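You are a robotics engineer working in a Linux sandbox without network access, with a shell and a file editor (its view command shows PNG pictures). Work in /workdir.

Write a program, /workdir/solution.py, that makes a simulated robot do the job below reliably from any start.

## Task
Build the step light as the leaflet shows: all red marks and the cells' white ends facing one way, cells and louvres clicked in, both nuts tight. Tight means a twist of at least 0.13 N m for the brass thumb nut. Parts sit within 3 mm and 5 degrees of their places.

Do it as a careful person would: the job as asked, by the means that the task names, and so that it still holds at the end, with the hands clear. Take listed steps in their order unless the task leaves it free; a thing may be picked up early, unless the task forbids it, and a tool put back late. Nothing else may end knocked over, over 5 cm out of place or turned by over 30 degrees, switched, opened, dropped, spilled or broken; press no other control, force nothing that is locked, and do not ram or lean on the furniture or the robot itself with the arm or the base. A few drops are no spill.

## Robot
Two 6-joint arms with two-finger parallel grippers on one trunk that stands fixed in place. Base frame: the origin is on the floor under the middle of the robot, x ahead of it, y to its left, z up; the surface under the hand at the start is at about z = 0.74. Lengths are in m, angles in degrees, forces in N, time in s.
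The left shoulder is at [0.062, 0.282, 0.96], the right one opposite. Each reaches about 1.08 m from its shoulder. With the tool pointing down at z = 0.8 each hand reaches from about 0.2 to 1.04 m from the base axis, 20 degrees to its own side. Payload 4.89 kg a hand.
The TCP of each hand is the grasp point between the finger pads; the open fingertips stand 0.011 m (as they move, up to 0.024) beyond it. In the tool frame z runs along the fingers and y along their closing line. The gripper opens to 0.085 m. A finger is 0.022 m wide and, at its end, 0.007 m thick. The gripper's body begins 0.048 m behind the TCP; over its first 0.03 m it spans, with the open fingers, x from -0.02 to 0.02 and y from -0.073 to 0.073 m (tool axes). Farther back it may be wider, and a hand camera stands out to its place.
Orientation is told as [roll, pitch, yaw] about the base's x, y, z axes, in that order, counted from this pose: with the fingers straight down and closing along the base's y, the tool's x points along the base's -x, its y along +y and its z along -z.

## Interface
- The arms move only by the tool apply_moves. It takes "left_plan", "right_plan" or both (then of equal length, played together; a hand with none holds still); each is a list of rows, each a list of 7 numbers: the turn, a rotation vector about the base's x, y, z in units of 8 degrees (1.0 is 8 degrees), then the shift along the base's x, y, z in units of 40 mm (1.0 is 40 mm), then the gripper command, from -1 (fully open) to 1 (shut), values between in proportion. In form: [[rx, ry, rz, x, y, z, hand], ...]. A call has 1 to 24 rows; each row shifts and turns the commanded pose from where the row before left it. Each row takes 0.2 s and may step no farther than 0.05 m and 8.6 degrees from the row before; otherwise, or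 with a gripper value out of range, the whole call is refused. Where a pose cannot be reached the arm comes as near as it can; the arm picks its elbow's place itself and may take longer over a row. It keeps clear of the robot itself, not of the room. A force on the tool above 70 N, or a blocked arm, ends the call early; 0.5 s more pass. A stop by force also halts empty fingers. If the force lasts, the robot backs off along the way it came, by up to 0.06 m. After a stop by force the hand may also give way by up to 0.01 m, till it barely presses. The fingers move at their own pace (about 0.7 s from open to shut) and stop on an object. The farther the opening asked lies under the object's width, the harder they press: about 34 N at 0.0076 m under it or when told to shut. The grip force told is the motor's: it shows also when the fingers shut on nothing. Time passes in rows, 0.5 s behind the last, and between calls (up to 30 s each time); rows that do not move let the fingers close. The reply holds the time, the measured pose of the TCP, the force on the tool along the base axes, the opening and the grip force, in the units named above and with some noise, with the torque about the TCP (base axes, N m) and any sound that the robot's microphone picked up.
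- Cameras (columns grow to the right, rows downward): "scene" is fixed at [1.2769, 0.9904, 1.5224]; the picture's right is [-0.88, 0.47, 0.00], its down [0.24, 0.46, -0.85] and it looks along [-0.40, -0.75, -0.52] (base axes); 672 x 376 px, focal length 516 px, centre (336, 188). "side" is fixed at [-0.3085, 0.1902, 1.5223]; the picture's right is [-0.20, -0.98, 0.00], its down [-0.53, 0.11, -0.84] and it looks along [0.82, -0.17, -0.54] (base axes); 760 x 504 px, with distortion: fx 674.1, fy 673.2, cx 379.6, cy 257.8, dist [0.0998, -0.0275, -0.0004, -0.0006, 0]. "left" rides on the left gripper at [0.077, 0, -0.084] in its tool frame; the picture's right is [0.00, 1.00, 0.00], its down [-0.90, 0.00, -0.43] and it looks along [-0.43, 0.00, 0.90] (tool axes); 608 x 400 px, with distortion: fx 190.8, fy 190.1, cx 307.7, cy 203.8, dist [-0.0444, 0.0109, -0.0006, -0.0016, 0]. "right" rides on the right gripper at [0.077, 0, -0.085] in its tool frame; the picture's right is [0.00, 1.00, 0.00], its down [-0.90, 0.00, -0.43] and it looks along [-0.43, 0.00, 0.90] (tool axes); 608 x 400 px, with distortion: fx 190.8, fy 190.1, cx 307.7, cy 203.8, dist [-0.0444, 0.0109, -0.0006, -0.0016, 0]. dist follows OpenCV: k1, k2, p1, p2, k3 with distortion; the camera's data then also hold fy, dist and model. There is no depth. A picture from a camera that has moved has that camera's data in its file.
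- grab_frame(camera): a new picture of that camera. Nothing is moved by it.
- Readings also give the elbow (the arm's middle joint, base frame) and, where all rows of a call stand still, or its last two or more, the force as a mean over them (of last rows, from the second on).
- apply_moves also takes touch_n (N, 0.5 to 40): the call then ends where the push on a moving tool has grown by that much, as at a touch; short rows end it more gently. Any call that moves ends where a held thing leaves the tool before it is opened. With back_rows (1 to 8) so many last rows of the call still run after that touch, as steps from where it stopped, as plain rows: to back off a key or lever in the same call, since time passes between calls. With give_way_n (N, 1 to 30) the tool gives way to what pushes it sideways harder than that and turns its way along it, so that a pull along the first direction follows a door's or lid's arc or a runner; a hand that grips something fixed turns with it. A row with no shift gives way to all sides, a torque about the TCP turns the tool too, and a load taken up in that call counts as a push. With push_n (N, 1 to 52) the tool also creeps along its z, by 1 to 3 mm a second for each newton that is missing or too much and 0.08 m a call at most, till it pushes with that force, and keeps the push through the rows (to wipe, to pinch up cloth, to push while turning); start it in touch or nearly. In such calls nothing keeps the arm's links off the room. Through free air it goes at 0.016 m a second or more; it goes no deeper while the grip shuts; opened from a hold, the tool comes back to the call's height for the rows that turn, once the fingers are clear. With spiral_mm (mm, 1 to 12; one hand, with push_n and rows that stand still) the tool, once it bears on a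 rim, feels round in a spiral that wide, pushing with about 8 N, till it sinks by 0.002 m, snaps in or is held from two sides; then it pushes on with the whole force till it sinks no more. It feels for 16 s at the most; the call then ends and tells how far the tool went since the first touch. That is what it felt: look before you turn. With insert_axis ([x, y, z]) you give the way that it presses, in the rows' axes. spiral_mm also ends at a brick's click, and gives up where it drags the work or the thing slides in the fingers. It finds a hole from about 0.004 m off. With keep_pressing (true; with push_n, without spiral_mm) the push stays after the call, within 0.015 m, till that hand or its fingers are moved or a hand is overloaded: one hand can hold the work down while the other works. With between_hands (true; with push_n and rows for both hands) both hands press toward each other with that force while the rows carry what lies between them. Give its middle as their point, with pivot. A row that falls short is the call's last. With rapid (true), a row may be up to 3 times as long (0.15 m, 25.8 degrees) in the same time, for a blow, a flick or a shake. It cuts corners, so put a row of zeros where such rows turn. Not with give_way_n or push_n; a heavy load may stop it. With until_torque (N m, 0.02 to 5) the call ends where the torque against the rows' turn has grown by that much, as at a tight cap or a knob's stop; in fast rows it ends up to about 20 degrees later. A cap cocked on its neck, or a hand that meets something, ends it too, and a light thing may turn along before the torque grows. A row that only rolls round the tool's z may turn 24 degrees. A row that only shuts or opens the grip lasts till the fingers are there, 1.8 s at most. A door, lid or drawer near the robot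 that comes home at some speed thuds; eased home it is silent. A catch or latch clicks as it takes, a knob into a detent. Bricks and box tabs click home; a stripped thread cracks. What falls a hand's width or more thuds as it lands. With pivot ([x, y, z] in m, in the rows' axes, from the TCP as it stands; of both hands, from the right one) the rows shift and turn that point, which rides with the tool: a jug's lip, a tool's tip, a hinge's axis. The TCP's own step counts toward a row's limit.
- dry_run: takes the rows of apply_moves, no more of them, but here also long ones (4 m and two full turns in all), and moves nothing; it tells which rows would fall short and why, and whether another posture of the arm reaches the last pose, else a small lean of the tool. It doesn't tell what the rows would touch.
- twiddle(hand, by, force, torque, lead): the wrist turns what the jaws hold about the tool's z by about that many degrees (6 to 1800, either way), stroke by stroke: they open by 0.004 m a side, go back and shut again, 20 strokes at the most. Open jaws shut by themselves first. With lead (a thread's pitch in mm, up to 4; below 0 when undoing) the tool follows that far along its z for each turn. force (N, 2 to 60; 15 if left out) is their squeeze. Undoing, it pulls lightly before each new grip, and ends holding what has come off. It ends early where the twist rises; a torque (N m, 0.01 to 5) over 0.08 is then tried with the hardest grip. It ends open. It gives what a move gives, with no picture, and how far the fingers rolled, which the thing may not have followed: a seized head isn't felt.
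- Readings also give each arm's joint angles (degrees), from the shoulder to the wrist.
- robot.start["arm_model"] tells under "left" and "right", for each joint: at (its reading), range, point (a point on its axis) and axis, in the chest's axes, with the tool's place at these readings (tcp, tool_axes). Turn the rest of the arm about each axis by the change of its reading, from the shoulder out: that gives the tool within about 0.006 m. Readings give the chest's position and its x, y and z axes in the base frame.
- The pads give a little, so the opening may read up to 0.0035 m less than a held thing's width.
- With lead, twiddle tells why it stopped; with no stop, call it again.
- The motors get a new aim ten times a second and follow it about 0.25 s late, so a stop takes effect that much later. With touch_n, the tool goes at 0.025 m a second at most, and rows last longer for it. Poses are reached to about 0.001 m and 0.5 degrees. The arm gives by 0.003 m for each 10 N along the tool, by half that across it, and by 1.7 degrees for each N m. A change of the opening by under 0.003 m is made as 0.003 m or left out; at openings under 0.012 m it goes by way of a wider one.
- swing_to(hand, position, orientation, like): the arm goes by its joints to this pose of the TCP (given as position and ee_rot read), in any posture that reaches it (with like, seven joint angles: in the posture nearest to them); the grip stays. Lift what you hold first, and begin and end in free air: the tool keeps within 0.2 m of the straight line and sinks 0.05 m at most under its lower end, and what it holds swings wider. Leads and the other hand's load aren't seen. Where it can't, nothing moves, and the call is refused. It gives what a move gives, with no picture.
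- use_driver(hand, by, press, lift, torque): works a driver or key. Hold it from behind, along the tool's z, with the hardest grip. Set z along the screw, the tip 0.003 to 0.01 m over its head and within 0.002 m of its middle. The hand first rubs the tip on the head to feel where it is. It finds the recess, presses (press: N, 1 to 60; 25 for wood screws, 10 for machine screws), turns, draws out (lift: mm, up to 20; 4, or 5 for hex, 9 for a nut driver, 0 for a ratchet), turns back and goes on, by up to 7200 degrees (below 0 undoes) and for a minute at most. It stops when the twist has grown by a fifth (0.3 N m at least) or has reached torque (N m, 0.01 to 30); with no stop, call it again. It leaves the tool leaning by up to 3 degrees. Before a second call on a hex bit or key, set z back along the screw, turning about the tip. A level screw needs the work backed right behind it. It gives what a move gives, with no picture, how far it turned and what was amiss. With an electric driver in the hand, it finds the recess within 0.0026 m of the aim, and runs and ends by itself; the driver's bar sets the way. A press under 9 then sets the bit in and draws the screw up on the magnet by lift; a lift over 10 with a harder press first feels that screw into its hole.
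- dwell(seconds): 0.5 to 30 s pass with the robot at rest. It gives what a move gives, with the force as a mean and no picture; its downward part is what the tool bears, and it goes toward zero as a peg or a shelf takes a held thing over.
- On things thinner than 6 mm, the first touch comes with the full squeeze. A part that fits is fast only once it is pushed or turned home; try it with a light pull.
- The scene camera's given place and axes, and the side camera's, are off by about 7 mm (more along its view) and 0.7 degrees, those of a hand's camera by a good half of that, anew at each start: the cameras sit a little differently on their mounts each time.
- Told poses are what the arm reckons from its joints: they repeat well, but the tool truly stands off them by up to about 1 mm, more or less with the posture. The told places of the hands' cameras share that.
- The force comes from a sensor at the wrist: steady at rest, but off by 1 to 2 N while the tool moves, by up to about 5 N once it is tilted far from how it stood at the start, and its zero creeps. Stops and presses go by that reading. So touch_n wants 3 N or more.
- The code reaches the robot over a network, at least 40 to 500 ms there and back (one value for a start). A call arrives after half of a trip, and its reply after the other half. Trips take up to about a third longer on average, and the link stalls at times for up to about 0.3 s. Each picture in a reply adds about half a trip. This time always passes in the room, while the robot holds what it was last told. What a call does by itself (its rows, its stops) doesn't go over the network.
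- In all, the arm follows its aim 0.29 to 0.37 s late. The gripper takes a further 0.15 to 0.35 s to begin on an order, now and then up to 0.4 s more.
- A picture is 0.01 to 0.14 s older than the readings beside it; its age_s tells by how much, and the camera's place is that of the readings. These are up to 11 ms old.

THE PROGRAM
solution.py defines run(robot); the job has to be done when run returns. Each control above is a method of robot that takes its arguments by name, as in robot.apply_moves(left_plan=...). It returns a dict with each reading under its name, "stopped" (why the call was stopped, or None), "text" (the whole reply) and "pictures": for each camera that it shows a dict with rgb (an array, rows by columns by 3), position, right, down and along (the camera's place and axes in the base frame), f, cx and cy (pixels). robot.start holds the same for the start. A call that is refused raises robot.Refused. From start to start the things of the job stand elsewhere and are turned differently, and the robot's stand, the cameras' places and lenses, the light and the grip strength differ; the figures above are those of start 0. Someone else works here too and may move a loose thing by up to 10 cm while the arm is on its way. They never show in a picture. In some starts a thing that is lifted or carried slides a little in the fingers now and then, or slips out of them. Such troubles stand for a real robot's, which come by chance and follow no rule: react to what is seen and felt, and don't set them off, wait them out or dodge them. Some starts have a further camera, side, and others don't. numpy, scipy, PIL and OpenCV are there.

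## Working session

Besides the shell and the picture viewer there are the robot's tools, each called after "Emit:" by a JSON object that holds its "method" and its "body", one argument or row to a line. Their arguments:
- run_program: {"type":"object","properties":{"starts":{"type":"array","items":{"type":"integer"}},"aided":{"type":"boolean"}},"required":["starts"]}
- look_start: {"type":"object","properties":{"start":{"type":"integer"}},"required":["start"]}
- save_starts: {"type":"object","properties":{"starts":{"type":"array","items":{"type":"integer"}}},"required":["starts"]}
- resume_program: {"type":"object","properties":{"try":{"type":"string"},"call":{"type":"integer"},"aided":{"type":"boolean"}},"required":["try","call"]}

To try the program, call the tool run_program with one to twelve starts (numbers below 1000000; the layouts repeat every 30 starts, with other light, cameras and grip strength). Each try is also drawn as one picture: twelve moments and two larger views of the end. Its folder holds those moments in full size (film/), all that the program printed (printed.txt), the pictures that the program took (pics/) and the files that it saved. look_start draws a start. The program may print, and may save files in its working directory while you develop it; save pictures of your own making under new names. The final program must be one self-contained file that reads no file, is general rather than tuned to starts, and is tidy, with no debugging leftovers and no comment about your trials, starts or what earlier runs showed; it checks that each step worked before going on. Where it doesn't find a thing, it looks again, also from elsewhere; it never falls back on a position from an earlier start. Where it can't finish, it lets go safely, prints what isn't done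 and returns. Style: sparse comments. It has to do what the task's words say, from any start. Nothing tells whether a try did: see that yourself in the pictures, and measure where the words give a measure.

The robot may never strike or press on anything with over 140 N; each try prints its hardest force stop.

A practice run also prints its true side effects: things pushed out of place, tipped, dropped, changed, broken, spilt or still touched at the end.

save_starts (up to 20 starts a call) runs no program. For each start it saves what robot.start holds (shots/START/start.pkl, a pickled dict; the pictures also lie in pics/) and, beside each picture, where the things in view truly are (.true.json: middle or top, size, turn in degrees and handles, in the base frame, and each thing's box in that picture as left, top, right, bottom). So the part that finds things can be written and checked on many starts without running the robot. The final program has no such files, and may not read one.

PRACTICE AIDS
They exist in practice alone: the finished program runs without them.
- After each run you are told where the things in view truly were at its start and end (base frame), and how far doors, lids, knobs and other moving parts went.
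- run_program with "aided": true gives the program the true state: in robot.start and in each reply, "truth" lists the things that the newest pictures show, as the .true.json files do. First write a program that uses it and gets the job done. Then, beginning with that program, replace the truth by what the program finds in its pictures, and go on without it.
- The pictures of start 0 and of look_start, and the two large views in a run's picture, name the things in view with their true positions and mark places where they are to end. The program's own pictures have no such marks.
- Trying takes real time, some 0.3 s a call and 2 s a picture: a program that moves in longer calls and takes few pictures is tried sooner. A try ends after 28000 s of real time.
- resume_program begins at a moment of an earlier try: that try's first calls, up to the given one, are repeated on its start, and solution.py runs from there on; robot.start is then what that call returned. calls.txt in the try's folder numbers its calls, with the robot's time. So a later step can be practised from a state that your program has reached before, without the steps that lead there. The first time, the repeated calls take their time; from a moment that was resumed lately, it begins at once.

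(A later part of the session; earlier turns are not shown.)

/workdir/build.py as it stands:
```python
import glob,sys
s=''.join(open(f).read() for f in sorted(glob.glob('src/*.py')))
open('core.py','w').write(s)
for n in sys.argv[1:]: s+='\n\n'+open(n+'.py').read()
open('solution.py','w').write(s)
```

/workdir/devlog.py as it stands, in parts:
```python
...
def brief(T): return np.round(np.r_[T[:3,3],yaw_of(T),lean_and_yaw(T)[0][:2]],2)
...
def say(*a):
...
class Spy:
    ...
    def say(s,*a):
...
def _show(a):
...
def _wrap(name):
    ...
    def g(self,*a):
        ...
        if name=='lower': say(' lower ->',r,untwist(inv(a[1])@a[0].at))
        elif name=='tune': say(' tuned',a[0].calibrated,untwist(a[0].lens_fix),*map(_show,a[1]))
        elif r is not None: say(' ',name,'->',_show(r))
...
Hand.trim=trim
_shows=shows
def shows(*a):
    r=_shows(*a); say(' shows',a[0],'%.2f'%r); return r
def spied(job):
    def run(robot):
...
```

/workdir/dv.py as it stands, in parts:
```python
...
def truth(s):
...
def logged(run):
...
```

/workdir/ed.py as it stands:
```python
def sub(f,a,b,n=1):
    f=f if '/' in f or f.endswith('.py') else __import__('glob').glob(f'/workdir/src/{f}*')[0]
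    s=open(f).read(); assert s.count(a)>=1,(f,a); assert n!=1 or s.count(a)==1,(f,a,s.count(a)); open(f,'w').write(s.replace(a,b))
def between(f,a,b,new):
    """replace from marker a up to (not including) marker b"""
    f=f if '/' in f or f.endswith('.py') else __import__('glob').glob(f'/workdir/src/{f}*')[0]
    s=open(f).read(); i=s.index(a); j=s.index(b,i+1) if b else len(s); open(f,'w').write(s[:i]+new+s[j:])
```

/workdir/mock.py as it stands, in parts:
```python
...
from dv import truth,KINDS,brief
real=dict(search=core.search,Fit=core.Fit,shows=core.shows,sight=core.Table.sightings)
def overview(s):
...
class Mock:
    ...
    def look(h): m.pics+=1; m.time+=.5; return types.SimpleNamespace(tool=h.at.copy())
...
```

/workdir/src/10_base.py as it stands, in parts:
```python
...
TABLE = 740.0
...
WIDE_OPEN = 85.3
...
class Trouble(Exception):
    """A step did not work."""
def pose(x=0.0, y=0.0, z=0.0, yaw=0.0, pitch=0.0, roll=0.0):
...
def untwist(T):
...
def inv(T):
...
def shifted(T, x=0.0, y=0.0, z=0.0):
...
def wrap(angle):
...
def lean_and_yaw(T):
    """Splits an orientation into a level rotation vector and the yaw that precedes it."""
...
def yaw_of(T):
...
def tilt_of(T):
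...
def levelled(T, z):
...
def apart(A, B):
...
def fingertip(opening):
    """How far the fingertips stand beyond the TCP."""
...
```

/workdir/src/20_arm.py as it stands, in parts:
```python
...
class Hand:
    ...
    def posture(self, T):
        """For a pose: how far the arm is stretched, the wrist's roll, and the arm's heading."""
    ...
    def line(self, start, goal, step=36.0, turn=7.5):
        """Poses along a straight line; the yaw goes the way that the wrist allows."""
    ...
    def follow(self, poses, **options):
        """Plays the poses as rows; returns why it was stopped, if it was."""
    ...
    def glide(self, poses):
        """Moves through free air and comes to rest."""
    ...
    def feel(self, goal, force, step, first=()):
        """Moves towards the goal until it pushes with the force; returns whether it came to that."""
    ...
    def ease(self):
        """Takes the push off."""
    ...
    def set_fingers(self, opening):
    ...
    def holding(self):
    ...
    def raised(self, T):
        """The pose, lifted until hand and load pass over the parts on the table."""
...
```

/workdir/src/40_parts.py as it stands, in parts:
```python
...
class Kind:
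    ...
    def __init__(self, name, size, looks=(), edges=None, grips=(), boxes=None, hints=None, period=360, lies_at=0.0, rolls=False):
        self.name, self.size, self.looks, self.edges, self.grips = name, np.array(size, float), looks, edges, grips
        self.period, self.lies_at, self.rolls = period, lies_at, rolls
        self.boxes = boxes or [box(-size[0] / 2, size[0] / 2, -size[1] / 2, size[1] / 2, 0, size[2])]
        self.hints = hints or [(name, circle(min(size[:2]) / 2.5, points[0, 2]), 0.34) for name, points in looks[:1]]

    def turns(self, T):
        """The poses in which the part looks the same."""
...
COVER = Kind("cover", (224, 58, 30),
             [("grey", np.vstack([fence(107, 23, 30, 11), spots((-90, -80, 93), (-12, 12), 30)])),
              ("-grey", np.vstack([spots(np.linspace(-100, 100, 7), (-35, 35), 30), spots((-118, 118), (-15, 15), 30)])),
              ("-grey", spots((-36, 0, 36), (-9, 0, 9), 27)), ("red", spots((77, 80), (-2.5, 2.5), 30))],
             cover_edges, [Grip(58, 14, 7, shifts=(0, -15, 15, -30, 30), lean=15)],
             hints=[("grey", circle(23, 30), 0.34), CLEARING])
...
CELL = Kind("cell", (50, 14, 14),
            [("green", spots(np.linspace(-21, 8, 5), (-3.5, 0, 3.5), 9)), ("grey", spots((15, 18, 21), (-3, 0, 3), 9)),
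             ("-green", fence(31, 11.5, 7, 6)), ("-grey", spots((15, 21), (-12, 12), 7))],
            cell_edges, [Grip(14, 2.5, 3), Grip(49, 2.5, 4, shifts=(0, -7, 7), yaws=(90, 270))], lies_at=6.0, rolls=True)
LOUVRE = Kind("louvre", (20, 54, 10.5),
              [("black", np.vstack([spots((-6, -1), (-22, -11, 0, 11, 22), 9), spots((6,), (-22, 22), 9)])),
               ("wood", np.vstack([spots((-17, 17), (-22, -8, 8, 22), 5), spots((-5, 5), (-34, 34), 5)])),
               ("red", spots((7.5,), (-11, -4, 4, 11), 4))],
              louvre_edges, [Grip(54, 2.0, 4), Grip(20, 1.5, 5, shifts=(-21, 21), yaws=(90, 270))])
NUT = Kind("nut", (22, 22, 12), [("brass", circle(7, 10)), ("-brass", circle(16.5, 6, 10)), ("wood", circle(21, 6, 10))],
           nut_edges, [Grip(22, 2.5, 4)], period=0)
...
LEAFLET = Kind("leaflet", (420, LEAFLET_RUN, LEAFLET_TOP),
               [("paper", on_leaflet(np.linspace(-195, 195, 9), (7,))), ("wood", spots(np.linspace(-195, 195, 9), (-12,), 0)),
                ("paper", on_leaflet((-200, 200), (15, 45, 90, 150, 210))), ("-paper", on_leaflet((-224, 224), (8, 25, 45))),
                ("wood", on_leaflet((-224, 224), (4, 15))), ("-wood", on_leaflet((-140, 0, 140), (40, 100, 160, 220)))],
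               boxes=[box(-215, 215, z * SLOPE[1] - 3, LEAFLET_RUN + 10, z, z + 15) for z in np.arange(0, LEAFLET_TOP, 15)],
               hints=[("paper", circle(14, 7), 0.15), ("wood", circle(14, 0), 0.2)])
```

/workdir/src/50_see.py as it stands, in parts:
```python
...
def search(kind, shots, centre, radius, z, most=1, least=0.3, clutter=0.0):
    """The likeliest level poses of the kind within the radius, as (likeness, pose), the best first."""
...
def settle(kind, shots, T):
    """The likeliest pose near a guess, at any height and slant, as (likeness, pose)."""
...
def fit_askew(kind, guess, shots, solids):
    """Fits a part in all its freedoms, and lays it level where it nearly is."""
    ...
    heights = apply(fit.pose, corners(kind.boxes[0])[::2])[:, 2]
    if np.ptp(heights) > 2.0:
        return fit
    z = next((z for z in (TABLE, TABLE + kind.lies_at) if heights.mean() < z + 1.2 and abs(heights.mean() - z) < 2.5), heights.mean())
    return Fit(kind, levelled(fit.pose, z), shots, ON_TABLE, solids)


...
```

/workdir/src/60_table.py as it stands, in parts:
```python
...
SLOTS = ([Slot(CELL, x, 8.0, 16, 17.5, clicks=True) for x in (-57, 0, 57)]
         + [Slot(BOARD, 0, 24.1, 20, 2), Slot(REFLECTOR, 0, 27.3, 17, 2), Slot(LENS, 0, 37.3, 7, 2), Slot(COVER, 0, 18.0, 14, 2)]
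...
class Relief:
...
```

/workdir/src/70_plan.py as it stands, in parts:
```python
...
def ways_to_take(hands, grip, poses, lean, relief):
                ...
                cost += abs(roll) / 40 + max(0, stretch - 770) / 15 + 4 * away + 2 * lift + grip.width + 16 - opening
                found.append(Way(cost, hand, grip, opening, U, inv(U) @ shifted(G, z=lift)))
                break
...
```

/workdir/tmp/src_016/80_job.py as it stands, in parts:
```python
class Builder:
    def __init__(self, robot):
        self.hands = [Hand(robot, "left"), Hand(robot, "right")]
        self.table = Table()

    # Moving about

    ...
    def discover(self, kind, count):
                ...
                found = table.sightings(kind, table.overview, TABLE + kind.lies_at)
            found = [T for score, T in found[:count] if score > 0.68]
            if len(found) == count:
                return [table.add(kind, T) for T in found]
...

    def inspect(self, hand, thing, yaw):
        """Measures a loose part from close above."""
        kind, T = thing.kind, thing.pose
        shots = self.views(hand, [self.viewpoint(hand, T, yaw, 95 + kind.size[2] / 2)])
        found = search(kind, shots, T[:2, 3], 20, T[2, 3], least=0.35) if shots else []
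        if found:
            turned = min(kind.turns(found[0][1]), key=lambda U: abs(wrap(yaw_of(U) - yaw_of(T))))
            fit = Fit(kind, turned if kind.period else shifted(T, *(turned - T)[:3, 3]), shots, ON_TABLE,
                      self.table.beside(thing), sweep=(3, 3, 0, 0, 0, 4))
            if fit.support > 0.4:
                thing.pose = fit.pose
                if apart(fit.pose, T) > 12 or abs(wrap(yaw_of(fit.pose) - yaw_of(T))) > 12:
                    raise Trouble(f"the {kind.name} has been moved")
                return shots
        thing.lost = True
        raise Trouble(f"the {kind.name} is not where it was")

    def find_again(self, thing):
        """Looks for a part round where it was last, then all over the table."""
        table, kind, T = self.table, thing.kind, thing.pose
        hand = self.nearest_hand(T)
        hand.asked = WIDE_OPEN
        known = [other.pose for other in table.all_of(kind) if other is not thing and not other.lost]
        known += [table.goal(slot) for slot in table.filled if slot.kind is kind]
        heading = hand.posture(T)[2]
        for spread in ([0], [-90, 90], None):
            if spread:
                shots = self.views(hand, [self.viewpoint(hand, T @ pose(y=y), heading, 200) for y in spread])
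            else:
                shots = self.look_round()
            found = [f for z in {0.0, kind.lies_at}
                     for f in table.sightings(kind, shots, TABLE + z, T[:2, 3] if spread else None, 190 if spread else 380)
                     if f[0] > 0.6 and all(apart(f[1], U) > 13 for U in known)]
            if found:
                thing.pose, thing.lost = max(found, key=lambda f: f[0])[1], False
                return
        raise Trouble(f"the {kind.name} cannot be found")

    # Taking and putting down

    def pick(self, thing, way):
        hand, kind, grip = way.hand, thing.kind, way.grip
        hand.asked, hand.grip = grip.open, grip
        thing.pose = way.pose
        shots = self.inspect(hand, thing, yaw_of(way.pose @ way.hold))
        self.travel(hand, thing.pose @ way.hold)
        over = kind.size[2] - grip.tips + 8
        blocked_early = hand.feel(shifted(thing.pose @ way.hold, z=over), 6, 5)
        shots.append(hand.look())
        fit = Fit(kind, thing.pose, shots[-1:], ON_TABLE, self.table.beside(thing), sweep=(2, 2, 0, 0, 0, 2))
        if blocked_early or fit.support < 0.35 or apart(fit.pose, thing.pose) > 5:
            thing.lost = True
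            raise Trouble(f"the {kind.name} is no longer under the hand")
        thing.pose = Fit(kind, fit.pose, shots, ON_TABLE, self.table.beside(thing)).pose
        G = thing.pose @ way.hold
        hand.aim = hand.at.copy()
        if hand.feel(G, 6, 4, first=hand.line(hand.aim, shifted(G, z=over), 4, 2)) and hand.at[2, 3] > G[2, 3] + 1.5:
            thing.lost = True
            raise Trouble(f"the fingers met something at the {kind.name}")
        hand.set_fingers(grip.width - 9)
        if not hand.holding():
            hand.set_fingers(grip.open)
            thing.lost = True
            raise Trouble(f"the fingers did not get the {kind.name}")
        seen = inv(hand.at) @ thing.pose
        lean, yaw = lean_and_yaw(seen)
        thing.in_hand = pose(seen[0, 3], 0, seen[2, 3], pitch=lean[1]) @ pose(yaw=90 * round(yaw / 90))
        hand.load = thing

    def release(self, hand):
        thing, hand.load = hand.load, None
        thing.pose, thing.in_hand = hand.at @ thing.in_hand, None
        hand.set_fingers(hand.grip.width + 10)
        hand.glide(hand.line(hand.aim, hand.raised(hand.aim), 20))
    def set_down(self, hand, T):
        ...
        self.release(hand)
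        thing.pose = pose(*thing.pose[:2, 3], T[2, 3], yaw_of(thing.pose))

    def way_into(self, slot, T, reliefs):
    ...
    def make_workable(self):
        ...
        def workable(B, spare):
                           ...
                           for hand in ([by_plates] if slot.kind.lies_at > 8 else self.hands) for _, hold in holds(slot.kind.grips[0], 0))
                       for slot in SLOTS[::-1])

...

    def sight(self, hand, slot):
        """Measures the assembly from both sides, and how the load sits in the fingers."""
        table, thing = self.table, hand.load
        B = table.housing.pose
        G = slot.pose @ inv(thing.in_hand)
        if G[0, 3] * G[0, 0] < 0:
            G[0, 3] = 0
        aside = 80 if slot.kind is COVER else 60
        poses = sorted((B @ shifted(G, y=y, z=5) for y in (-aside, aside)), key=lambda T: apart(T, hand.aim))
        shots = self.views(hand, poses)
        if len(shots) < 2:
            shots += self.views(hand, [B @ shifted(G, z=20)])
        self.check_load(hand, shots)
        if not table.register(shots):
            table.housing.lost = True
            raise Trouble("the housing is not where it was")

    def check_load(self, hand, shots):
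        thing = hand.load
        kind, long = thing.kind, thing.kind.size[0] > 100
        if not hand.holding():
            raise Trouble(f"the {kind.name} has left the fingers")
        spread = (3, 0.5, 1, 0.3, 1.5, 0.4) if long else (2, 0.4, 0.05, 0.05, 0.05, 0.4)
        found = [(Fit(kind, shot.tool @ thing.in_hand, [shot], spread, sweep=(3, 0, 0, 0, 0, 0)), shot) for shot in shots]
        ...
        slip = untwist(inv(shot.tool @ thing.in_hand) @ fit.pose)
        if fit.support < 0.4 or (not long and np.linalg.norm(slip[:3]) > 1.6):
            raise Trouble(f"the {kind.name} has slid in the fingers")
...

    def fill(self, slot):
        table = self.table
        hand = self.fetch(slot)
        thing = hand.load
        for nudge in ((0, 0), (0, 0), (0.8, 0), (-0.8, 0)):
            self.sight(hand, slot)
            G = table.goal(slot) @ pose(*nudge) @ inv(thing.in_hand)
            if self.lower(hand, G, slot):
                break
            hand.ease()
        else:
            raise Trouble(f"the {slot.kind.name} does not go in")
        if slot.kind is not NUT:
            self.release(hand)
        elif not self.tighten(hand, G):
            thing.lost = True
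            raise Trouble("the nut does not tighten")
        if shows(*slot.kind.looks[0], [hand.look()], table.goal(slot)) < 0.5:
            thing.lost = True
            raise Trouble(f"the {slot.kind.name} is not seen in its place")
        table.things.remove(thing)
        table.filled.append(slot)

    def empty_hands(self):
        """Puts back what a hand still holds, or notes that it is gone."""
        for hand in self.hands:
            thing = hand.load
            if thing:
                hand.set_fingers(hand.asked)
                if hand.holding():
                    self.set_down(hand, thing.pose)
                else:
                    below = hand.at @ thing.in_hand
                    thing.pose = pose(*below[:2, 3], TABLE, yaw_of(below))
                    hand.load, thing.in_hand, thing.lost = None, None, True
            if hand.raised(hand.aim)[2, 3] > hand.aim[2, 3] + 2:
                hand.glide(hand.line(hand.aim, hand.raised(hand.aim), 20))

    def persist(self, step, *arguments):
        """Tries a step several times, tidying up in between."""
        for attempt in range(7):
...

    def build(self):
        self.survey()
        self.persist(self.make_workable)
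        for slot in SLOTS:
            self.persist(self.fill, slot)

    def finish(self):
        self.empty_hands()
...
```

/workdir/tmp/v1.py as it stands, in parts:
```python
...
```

```bash
cd /workdir; python3 - <<'E'
from ed import *
sub('70','found.append(Way(cost, hand, grip, opening, U, inv(U) @ shifted(G, z=lift)))','found.append(Way(cost, hand, grip, opening, U, hold))')
between('80','    def inspect(','    # Taking and','''    def inspect(self, hand, thing, yaw):
        """Measures a loose part from close above; one that may not lie flat, from two sides."""
        kind, T, solids = thing.kind, thing.pose, self.table.beside(thing)
        V = self.viewpoint(hand, T, yaw, 95 + kind.size[2] / 2 + max(0, T[2, 3] - TABLE - 10))
        shots = self.views(hand, [V @ pose(y=y) for y in ((-40, 40) if thing.shaken else (0,))])
        if thing.shaken:
            fits = [fit_askew(kind, U, shots, solids) for U in (settle(kind, shots, T)[1], T)] if shots else []
        else:
            found = [U for _, U in search(kind, shots, T[:2, 3], 20, T[2, 3], least=0.3)] if shots else []
            found = [min(kind.turns(U), key=lambda U: abs(wrap(yaw_of(U) - yaw_of(T)))) for U in found]
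            fits = [Fit(kind, U, shots, ON_TABLE, solids, sweep=(3, 3, 0, 0, 0, 4)) for U in found]
        fit = max(fits, key=lambda fit: fit.support, default=None)
        if not fit or fit.support < 0.4:
            thing.lost = True
            raise Trouble(f"the {kind.name} is not where it was")
        thing.pose, thing.shaken = fit.pose, False
        if not kind.period:
            thing.pose = thing.pose @ pose(yaw=yaw_of(T) - yaw_of(fit.pose))
        change = untwist(inv(T) @ thing.pose)
        if np.linalg.norm(change[:3]) > 12 or np.linalg.norm(change[3:]) > 12:
            raise Trouble(f"the {kind.name} lies otherwise than expected")
        return shots

    def places_to_look(self, T):
        """Pairs of pictures round a place, then round what the whole table shows."""
        hand = self.nearest_hand(T)
        hand.asked = WIDE_OPEN
        V = self.viewpoint(hand, T, hand.posture(T)[2], 170)
        yield self.views(hand, [V @ pose(30, y) for y in (-55, 55)]), T[:2, 3]

    def find_again(self, thing):
        """Looks for a part round where it was last, then wherever the whole table shows something like it."""
        table = self.table
        kind = table.top().kind if thing is table.housing else thing.kind
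        known = [other.pose for other in table.all_of(kind) if other is not thing and not other.lost]
        known += [table.goal(slot) for slot in table.filled if slot.kind is thing.kind]
        new = lambda U: all(np.linalg.norm(U[:3, 3] - K[:3, 3]) > 9 for K in known)

        def places():
            yield thing.pose, 0
            for _, U in [f for f in table.sightings(kind, self.look_round(), TABLE + 5) if new(f[1])][:3]:
                yield U, 60
            yield thing.pose, -70

        for T, turn in places():
            hand = self.nearest_hand(T)
            hand.asked = WIDE_OPEN
            V = self.viewpoint(hand, T, hand.posture(T)[2] + turn, 170)
            shots = self.views(hand, [V @ pose(30, y) for y in (-55, 55)])
            if len(shots) < 2:
                continue
            if thing is table.housing:
                seat = table.top().pose
                found = [(score, U @ inv(seat)) for score, U in search(kind, shots, T[:2, 3], 170, TABLE + seat[2, 3], clutter=0.5)]
            else:
                found = [f for f in search_askew(kind, shots, T[:2, 3], 170) if new(f[1])]
            if found and found[0][0] > 0.4:
                thing.pose, thing.lost, thing.shaken = found[0][1], False, thing is not table.housing
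                return
        raise Trouble(f"the {thing.kind.name} cannot be found")

''')
between('80','    def places_to_look','    def find_again','')
between('80','    def pick(','    def release','''    def pick(self, thing, way):
        hand, kind, grip = way.hand, thing.kind, way.grip
        hand.asked, hand.grip = way.opening, grip
        thing.pose = way.pose
        shots = self.inspect(hand, thing, yaw_of(way.pose @ way.hold))
        over = pose(z=kind.size[2] - grip.tips + 8) @ way.hold
        self.travel(hand, thing.pose @ over)
        blocked_early = hand.feel(thing.pose @ over, 6, 5)
        shots.append(hand.look())
        fit = Fit(kind, thing.pose, shots[-1:], ON_TABLE, self.table.beside(thing), sweep=(2, 2, 0, 0, 0, 2))
        if blocked_early or fit.support < 0.35 or apart(fit.pose, thing.pose) > 5:
            thing.lost = True
            raise Trouble(f"the {kind.name} is no longer under the hand")
        thing.pose = Fit(kind, fit.pose, shots, ON_TABLE, self.table.beside(thing)).pose
        G = thing.pose @ way.hold
        hand.aim = hand.at.copy()
        hand.feel(G, 6, 4, first=hand.line(hand.aim, thing.pose @ over, 4, 2))
        early = hand.at[2, 3] - G[2, 3]
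        if 1 < early < grip.leeway:
            hand.aim = hand.at.copy()
            hand.follow([shifted(hand.aim, z=fingertip(grip.width) - fingertip(way.opening) - 1)])
        if early < grip.leeway:
            hand.set_fingers(grip.width - 9)
        if not hand.holding():
            hand.set_fingers(way.opening)
            thing.lost = True
            raise Trouble(f"the fingers did not get the {kind.name}")
        seen = inv(hand.at) @ thing.pose
        lean, yaw = lean_and_yaw(seen)
        thing.in_hand = pose(seen[0, 3], 0, seen[2, 3], pitch=lean[1]) @ pose(yaw=90 * round(yaw / 90))
        hand.load = thing

''')
sub('80','''        thing.pose = pose(*thing.pose[:2, 3], T[2, 3], yaw_of(thing.pose))
''','''        thing.pose = levelled(thing.pose, T[2, 3])
''')
between('80','    def sight(','    def check_load','''    def sight(self, hand, slot):
        """Measures the assembly from both sides, and how the load sits in the fingers."""
        table, thing = self.table, hand.load
        G = slot.pose @ inv(thing.in_hand)
        facing = np.sign(G[0, 0])
        if G[0, 3] * facing < 80:
            G[0, 3] = 0
        aside = 41 + 1.12 * slot.kind.size[1] if slot.kind.long else 60
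        shots = []
        for back, y in ((0, aside), (30, aside + 25)):
            poses = [table.housing.pose @ shifted(G, -facing * back, s * y, 5) for s in (-1, 1)]
            shots += self.views(hand, sorted(poses, key=lambda T: apart(T, hand.aim)))
            if shots:
                self.check_load(hand, shots[-2:])
            doubt = table.register(shots)
            if doubt < 0.3:
                return
        if doubt > 0.8:
            table.housing.lost = True
            raise Trouble("the housing is not where it was")

''')
sub('80','kind, long = thing.kind, thing.kind.size[0] > 100','kind = thing.kind')
sub('80','if long else (2, 0.4','if kind.long else (2, 0.4')
sub('80','(not long and','(not kind.long and')
sub('40','''        self.period, self.lies_at, self.rolls = period, lies_at, rolls
''','''        self.period, self.lies_at, self.rolls, self.long = period, lies_at, rolls, size[0] > 100
''')
between('80','    def fill(','    def build(','''    def fill(self, slot):
        table = self.table
        hand = self.fetch(slot)
        thing = hand.load
        for _ in range(5):
            self.sight(hand, slot)
            G = table.goal(slot) @ next(self.nudges) @ inv(thing.in_hand)
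            if self.lower(hand, G, slot):
                break
            hand.ease()
        else:
            raise Trouble(f"the {slot.kind.name} does not go in")
        if slot.kind is not NUT:
            self.release(hand)
        elif not self.tighten(hand, G):
            thing.lost = True
            raise Trouble("the nut does not tighten")
        if share(*slot.kind.looks[0], [hand.look()], table.goal(slot)) < 0.5:
            thing.lost = True
            raise Trouble(f"the {slot.kind.name} is not seen in its place")
        table.things.remove(thing)
        table.filled.append(slot)

    def empty_hands(self):
        """Puts back what a hand still holds, or notes that it has fallen."""
        table = self.table
        for hand in self.hands:
            thing = hand.load
            if thing:
                hand.set_fingers(hand.asked)
                if hand.holding():
                    self.put_back(hand)
                else:
                    thing.pose = levelled(hand.at @ thing.in_hand, TABLE)
                    hand.load, thing.in_hand, thing.lost = None, None, True
                    for other in table.things:
                        other.shaken |= other.kind.long and other is not table.housing and apart(other.pose, thing.pose) < 150
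            if hand.raised(hand.aim)[2, 3] > hand.aim[2, 3] + 2:
                hand.glide(hand.line(hand.aim, hand.raised(hand.aim), 20))

    def put_back(self, hand):
        """Sets the load down where it lay or, if it did not lie flat there, on the bare table."""
        thing, relief = hand.load, self.table.relief()
        T = thing.pose
        if tilt_of(T) > 1 or T[2, 3] > TABLE + thing.kind.lies_at + 0.5:
            places = self.table.free_places(thing)
            T = next((U for U in places if fits(hand, U @ inv(thing.in_hand), hand.grip.width + 10, relief)), T)
        self.set_down(hand, T)

    def persist(self, step, *arguments):
        """Tries a step several times, tidying up in between."""
        for attempt in range(9):
            try:
                self.empty_hands()
                if self.table.housing.lost:
                    self.find_again(self.table.housing)
                    self.make_workable()
                return step(*arguments)
            except Trouble as trouble:
                print(f"{trouble}; trying again" if attempt < 8 else trouble)
        raise Trouble("giving up")

''')
sub('80','''        for slot in SLOTS:
            self.persist(self.fill, slot)
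''','''        for slot in SLOTS:
            self.nudges = nudges()
            self.persist(self.fill, slot)
''')
sub('80','''        self.table = Table()
''','''        self.table = Table()
        self.nudges = nudges()
''')
sub('80','for slot in SLOTS[::-1])','for slot in SLOTS[len(table.filled):][::-1])')
s=open('src/70_plan.py').read()
s+='''

def nudges():
    """Offsets for the tries at a slot: first where it is seen, then also round about."""
    for k in itertools.count():
        yield pose(*pose(yaw=137.5 * k)[:2, 0] * (0.7 if k > 1 and k % 4 else 0))
'''
open('src/70_plan.py','w').write(s)
between('devlog.py','_shows=shows','def spied','''_share=share
def share(m,p,s,T):
    r=_share(m,p,s,T)
    if T.ndim==2: say(' shows',m,'%.2f'%r)
    return r
_askew=search_askew
def search_askew(k,s,*a):
    r=_askew(k,s,*a); say(' askew',[x.index for x in s],*['%.2f %s'%(f[0],brief(f[1])) for f in r[:3]]); return r
_register=Table.register
def register(t,s):
    r=_register(t,s); say(' doubt %.2f'%r); return r
Table.register=register
''')
sub('devlog.py',"elif name=='tune'","elif name=='find_again': say(' found',_show(a[0]))\n        elif name=='tune'")
E
python3 build.py devlog xf; python3 -c "import core"; sed -n 60,120p mock.py; grep -n "share(\|shows(\|likeness(" src/*.py t*.py | grep -v "^src/50"
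```

```text
            m.at[n]=T
        return m.reply()
    def twiddle(m,hand,**k):
        m.held[hand][0].done=True; m.held[hand]=None; m.w[hand]=32; m.time+=150
        return m.reply('x','fingers rolled: 2000.0 rose to the torque')
def test(s,verbose=False):
    ov=overview(s)
    if ov is None: return
    m=Mock(s); core.search=real['search']
    leaf=core.search(LEAFLET,ov,(800,0),750,TABLE)[0][1]
    def near(kind,c,r): return sorted([t for t in m.things if t.kind is kind and np.hypot(*(t.pose[:2,3]-c))<r],key=lambda t:np.hypot(*(t.pose[:2,3]-c)))
    core.search=lambda kind,shots,c,r,z,most=1,least=0:[(1,leaf)] if kind is LEAFLET else [(1,t.pose.copy()) for t in near(kind,c,r)][:most]
    core.Table.sightings=lambda self,kind,shots,z,centre=None,radius=0:[(1,t.pose.copy()) for t in m.things if t.kind is kind]
    class F:
        def __init__(f,kind,guess,*a,**k):
            t=near(kind,guess[:2,3],8); f.support=1.0 if t else 0
            f.pose=min(kind.turns(t[0].pose),key=lambda U:abs(wrap(yaw_of(U)-yaw_of(guess)))) if t else guess
            if t and kind is NUT: f.pose=guess.copy(); f.pose[:3,3]=t[0].pose[:3,3]
    core.Fit=F; core.shows=lambda *a:1
    def cal(hand,*a): hand.calibrated=True; return True
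    core.calibrate=cal
    def look(h): m.pics+=1; m.time+=.5; return types.SimpleNamespace(tool=h.at.copy())
    core.Hand.look=look
    b=Builder(m); ev=[]
    lr=b.look_round
    b.look_round=lambda *a:(lr(*a),list(ov))[1]
    for name in('relay','slide','pick'):
        def w(thing,x,f=getattr(b,name),name=name):
            T=thing.pose.copy()
            if name=='pick':
                ev.append(f'{x.hand.name[0].upper()}{thing.kind.name[:3]}'+('X' if x.grip is not thing.kind.grips[0] else '')+(f'^{tilt_of(x.hold):.0f}' if tilt_of(x.hold)>1 else '')+(f'/{x.hold[0,3]-x.hold[0,2]*22:.0f}' if abs(x.hold[0,3]-x.hold[0,2]*22)>8 else '')); return f(thing,x)
            r=f(thing,x); ev.append(f'[{name} {thing.kind.name} {apart(T,thing.pose):.0f} {r}]'); return r
        setattr(b,name,w)
    t=time.time()
    try: b.build(); b.finish(); ok='ok'
    except Trouble as e: ok='FAIL '+str(e)
    print(s,ok,f'{m.calls}c {m.pics}p {m.time:.0f}s cpu{time.time()-t:.0f}',''.join(h.name[0] for h in b.hands if h.calibrated),' '.join(ev))
if __name__=='__main__':
    for s in map(int,sys.argv[1:]): test(s)
src/60_table.py:100:        bare = np.hstack([share("wood", ground, self.overview, placings(x, y, TABLE, [yaw])) for yaw in yaws]) > 0.93
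src/80_job.py:384:        if share(*slot.kind.looks[0], [hand.look()], table.goal(slot)) < 0.5:
```

```bash
cd /workdir; python3 - <<'E'
from ed import *
sub('mock.py',"shows=core.shows,","share=core.share,")
sub('mock.py',"f.support=1.0 if t else 0","f.support=1.0 if t else 0; f.error=np.zeros(6)")
sub('mock.py',"core.shows=lambda *a:1","core.share=lambda m,p,s,T:1 if T.ndim==2 else real['share'](m,p,s,T)")
E
cat > tmp/s1.py <<'E'
import sys; sys.path.insert(0,'/workdir')
from dv import *
from mock import overview
import time
for s in map(int,sys.argv[1:]):
    ov=overview(s); TR=truth(s); t=Table(); t0=time.time()
    t.add(LEAFLET,search(LEAFLET,ov,(800,0),750,TABLE)[0][1])
    f=t.sightings(LOUVRE,ov,TABLE)
    print(s,*['%.2f/%.0f'%(sc,min(apart(T,U) for k,U in TR if k=='louvre')) for sc,T in f[:6]],'%.0fs'%(time.time()-t0))
E
(python3 tmp/s1.py 1 2 3 4 5 6 7 8 9 10 11 12 > tmp/o1.txt &  python3 tmp/s1.py 13 14 15 16 17 18 19 20 21 22 23 24 > tmp/o2.txt; wait); cat tmp/o1.txt tmp/o2.txt; python3 mock.py 3 6 21 | cut -c1-400
```

```text
1 1.40/2 1.39/1 1.20/1 1.20/4 0.79/347 0.49/337 3s
2 1.40/1 1.40/3 1.39/3 1.20/3 0.84/124 0.55/130 3s
3 1.39/5 1.38/4 1.32/4 1.20/2 0.75/130 0.64/97 3s
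4 1.40/3 1.39/3 1.38/4 1.20/3 0.67/256 0.56/239 3s
5 1.39/5 1.20/4 1.20/5 1.19/6 0.73/81 0.64/90 3s
6 1.40/3 1.26/5 1.26/2 1.20/0 0.71/153 0.49/179 3s
7 1.40/4 1.40/2 1.36/3 1.20/2 0.78/133 0.56/146 3s
8 1.39/3 1.31/3 1.20/5 1.20/3 0.80/72 0.56/90 3s
9 1.32/5 1.27/2 1.20/3 1.20/6 0.79/262 0.65/287 3s
10 1.40/4 1.27/7 1.20/3 1.19/6 0.66/253 0.56/270 3s
11 1.39/3 1.33/2 1.27/3 1.19/2 0.64/231 0.63/252 3s
12 1.40/3 1.20/3 1.00/5 1.00/4 0.74/99 0.59/89 4s
13 1.40/6 1.38/6 1.37/6 1.37/6 0.81/169 0.47/197 3s
14 1.40/3 1.40/1 1.39/0 1.36/1 0.75/176 0.61/192 3s
15 1.40/2 1.35/6 1.34/4 1.19/5 0.80/284 0.45/299 3s
16 1.40/4 1.37/5 1.20/2 1.19/2 0.72/192 0.63/197 3s
17 1.40/1 1.40/0 1.39/1 1.38/0 0.76/78 0.64/75 3s
18 1.40/2 1.40/3 1.20/6 1.19/5 0.74/122 0.55/100 3s
19 1.40/1 1.37/1 1.37/1 1.20/2 0.69/294 0.58/313 3s
20 1.40/2 1.35/2 1.20/0 1.20/1 0.68/131 0.61/98 3s
21 1.40/5 1.40/5 1.32/5 1.20/11 0.86/96 0.60/111 3s
22 1.40/1 1.40/10 1.20/10 1.20/10 0.98/13 0.75/339 3s
23 1.40/3 1.36/3 1.26/5 1.20/6 0.73/69 0.58/85 3s
24 1.39/1 1.36/4 1.19/2 1.19/0 0.72/140 0.52/115 3s
3 ok 214c 87p 905s cpu2 lr Rcel Rcel Rcel Lboa Lref^5 [slide lens 40 True] Llen^20 Lcov Llou Llou Rlou Rlou^5 [relay louvre 43 True] Rlou Rnut Rnut
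6 ok 232c 89p 950s cpu2 lr Lhou [relay housing 196 True] Lcel Lcel Rcel [relay cell 117 True] Lcel Lboa Lref Llen^5 Lcov Llou Llou Llou Rlou [relay louvre 45 True] Llou Lnut Lnut
21 ok 205c 84p 860s cpu2 lr Lcel Lcel Lcel Lboa Lref Llen Lcov^35/23 [relay cover 115 True] Lcov Llou Llou Llou Llou Lnut Lnut
```

```bash
cd /workdir; python3 - <<'E'
from ed import *
sub('80','''            found = [T for score, T in found[:count] if score > 0.68]
''','''            relief = table.relief(margin=5)
            found = [T for score, T in found if score > 0.68 and relief.clear(T[None, :3, 3])][:count]
''')
sub('80','''                found = [f for f in search_askew(kind, shots, T[:2, 3], 170) if new(f[1])]
            if found and found[0][0] > 0.4:
                thing.pose, thing.lost, thing.shaken = found[0][1], False, thing is not table.housing
                return
''','''                found = [(score * fit_askew(kind, U, shots, ()).support, U)
                         for score, U in search_askew(kind, shots, T[:2, 3], 170) if new(U) and score > 0.25]
            score, U = max(found, key=lambda f: f[0], default=(0, None))
            if score > 0.25:
                thing.pose, thing.lost, thing.shaken = U, False, thing is not table.housing
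                return
''')
E
python3 build.py devlog xf; python3 mock.py 2 7 13 | cut -c1-100
cat > tmp/s2.py <<'E'
import sys,time; sys.path.insert(0,'/workdir')
from dv import *
S=logged('016_start30')
for kind,c in ((CELL,(656,-118)),(LOUVRE,(656,-118)),(NUT,(656,-118)),(COVER,(700,-100))):
    t=time.time(); r=search_askew(kind,S[30:32],c,170); t=time.time()-t
    for sc,T in r[:4]:
        f=fit_askew(kind,T,S[30:32],()); print(kind.name,'%.2f'%sc,brief(T),brief(f.pose),'%.2f'%f.support,'%.1fs'%t)
E
python3 tmp/s2.py
```

```text
2 ok 208c 85p 896s cpu1 lr Lcel Lcel Lcel Lboa^15 Lref^20/16 [slide lens 45 True] Llen^20/16 Lcov Ll
7 ok 211c 85p 903s cpu1 lr Lcel Lcel Lcel Lboa Lref^20 [slide lens 70 True] Llen^20 Rcov^5 Llou Llou
13 ok 241c 91p 966s cpu2 lr Lcel Lcel Lcel Lboa Lref^20/-16 [slide lens 80 True] Llen^20 Lcov Llou L
cell 1.00 [ 657.32 -119.24  746.45 -137.28   -0.     -0.  ] [ 656.1  -120.68  746.   -137.07   -0.     -0.  ] 0.82 0.9s
cell 1.00 [ 651.12 -120.76  761.47 -137.54    0.01    0.01] [ 654.74 -121.14  749.2  -136.96   -0.      0.  ] 0.79 0.9s
cell 0.73 [660.41   6.55 814.52 111.07   5.06   1.77] [661.61   8.32 812.25 112.48  -7.11  -3.07] 0.31 0.9s
cell 0.69 [691.93  22.95 764.18 -36.55  -0.06  -0.1 ] [692.04  20.22 767.83 -41.23   0.     0.  ] 0.49 0.9s
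louvre 1.00 [ 833.83 -128.98  756.92  179.65    0.22    0.64] [ 847.46 -128.87  743.56  178.47   -0.     -0.  ] 0.98 0.5s
louvre 1.00 [ 832.49 -128.97  758.09 -179.62    1.11    1.12] [ 847.25 -128.88  743.77  178.46   -0.     -0.  ] 0.97 0.5s
louvre 0.99 [ 831.85 -129.45  758.73  169.22   -3.52    2.56] [ 847.02 -129.26  744.19  176.53   -1.89   -3.57] 0.96 0.5s
louvre 0.99 [ 827.63 -129.81  762.76  168.05   -4.25    3.54] [ 845.93 -129.18  745.36  177.32   -1.08   -5.03] 0.96 0.5s
nut 1.00 [ 532.74 -215.6   744.81   -2.12    0.     -0.  ] [ 530.87 -216.84  740.96   -2.12   -3.62    3.41] 1.00 0.2s
nut 1.00 [603.78   6.2  742.59  10.44  -0.01   0.01] [603.71   9.07 739.53  10.44   6.35  -0.22] 0.93 0.2s
nut 1.00 [ 537.01 -205.42  769.62   -0.68    0.02    0.01] [ 533.3  -212.95  751.23   -0.68   -0.      0.  ] 0.77 0.2s
nut 1.00 [603.63   5.25 744.02 -17.25   0.02   0.01] [603.7    8.98 739.69 -17.25   6.42  -0.32] 0.92 0.2s
cover 1.00 [ 804.77  -21.34  741.14 -140.95   -0.02   -0.02] [ 804.56  -20.53  740.   -140.15   -0.      0.  ] 0.98 0.7s
cover 1.00 [ 804.07  -21.91  741.79 -140.78   -0.      0.02] [ 804.56  -20.53  740.   -140.15   -0.      0.  ] 0.98 0.7s
cover 1.00 [ 802.86  -22.53  743.56 -140.9    -0.03    0.12] [ 804.56  -20.53  740.   -140.15   -0.      0.  ] 0.98 0.7s
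cover 1.00 [ 802.63  -20.28  748.23 -139.44    1.83   -2.42] [ 804.56  -20.53  740.   -140.15   -0.      0.  ] 0.98 0.7s
```

```bash
cd /workdir; python3 - <<'E'
from ed import *
sub('50','''    if np.ptp(heights) > 2.0:
        return fit
    z = next((z for z in (TABLE, TABLE + kind.lies_at) if heights.mean() < z + 1.2 and abs(heights.mean() - z) < 2.5), heights.mean())
''','''    if np.ptp(heights) > 2.0 and heights.mean() > TABLE + 0.8:
        return fit
    z = next((z for z in (TABLE, TABLE + kind.lies_at) if abs(heights.mean() - z) < 1.2), max(TABLE, heights.mean()))
''')
sub('80','new = lambda U: all(np.linalg.norm(U[:3, 3] - K[:3, 3]) > 9 for K in known)','new = lambda U: all(apart(U, K) > 11 or abs(U[2, 3] - K[2, 3]) > 11 for K in known)')
sub('80','''                found = [(score * fit_askew(kind, U, shots, ()).support, U)
                         for score, U in search_askew(kind, shots, T[:2, 3], 170) if new(U) and score > 0.25]
''','''                fits = [(score, fit_askew(kind, U, shots, ())) for score, U in search_askew(kind, shots, T[:2, 3], 170)]
                found = [(score * fit.support, fit.pose) for score, fit in fits if new(fit.pose)]
''')
E
python3 build.py devlog xf; python3 mock.py 2 | cut -c1-100
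```

```text
2 ok 208c 85p 896s cpu1 lr Lcel Lcel Lcel Lboa^15 Lref^20/16 [slide lens 45 True] Llen^20/16 Lcov Ll
```

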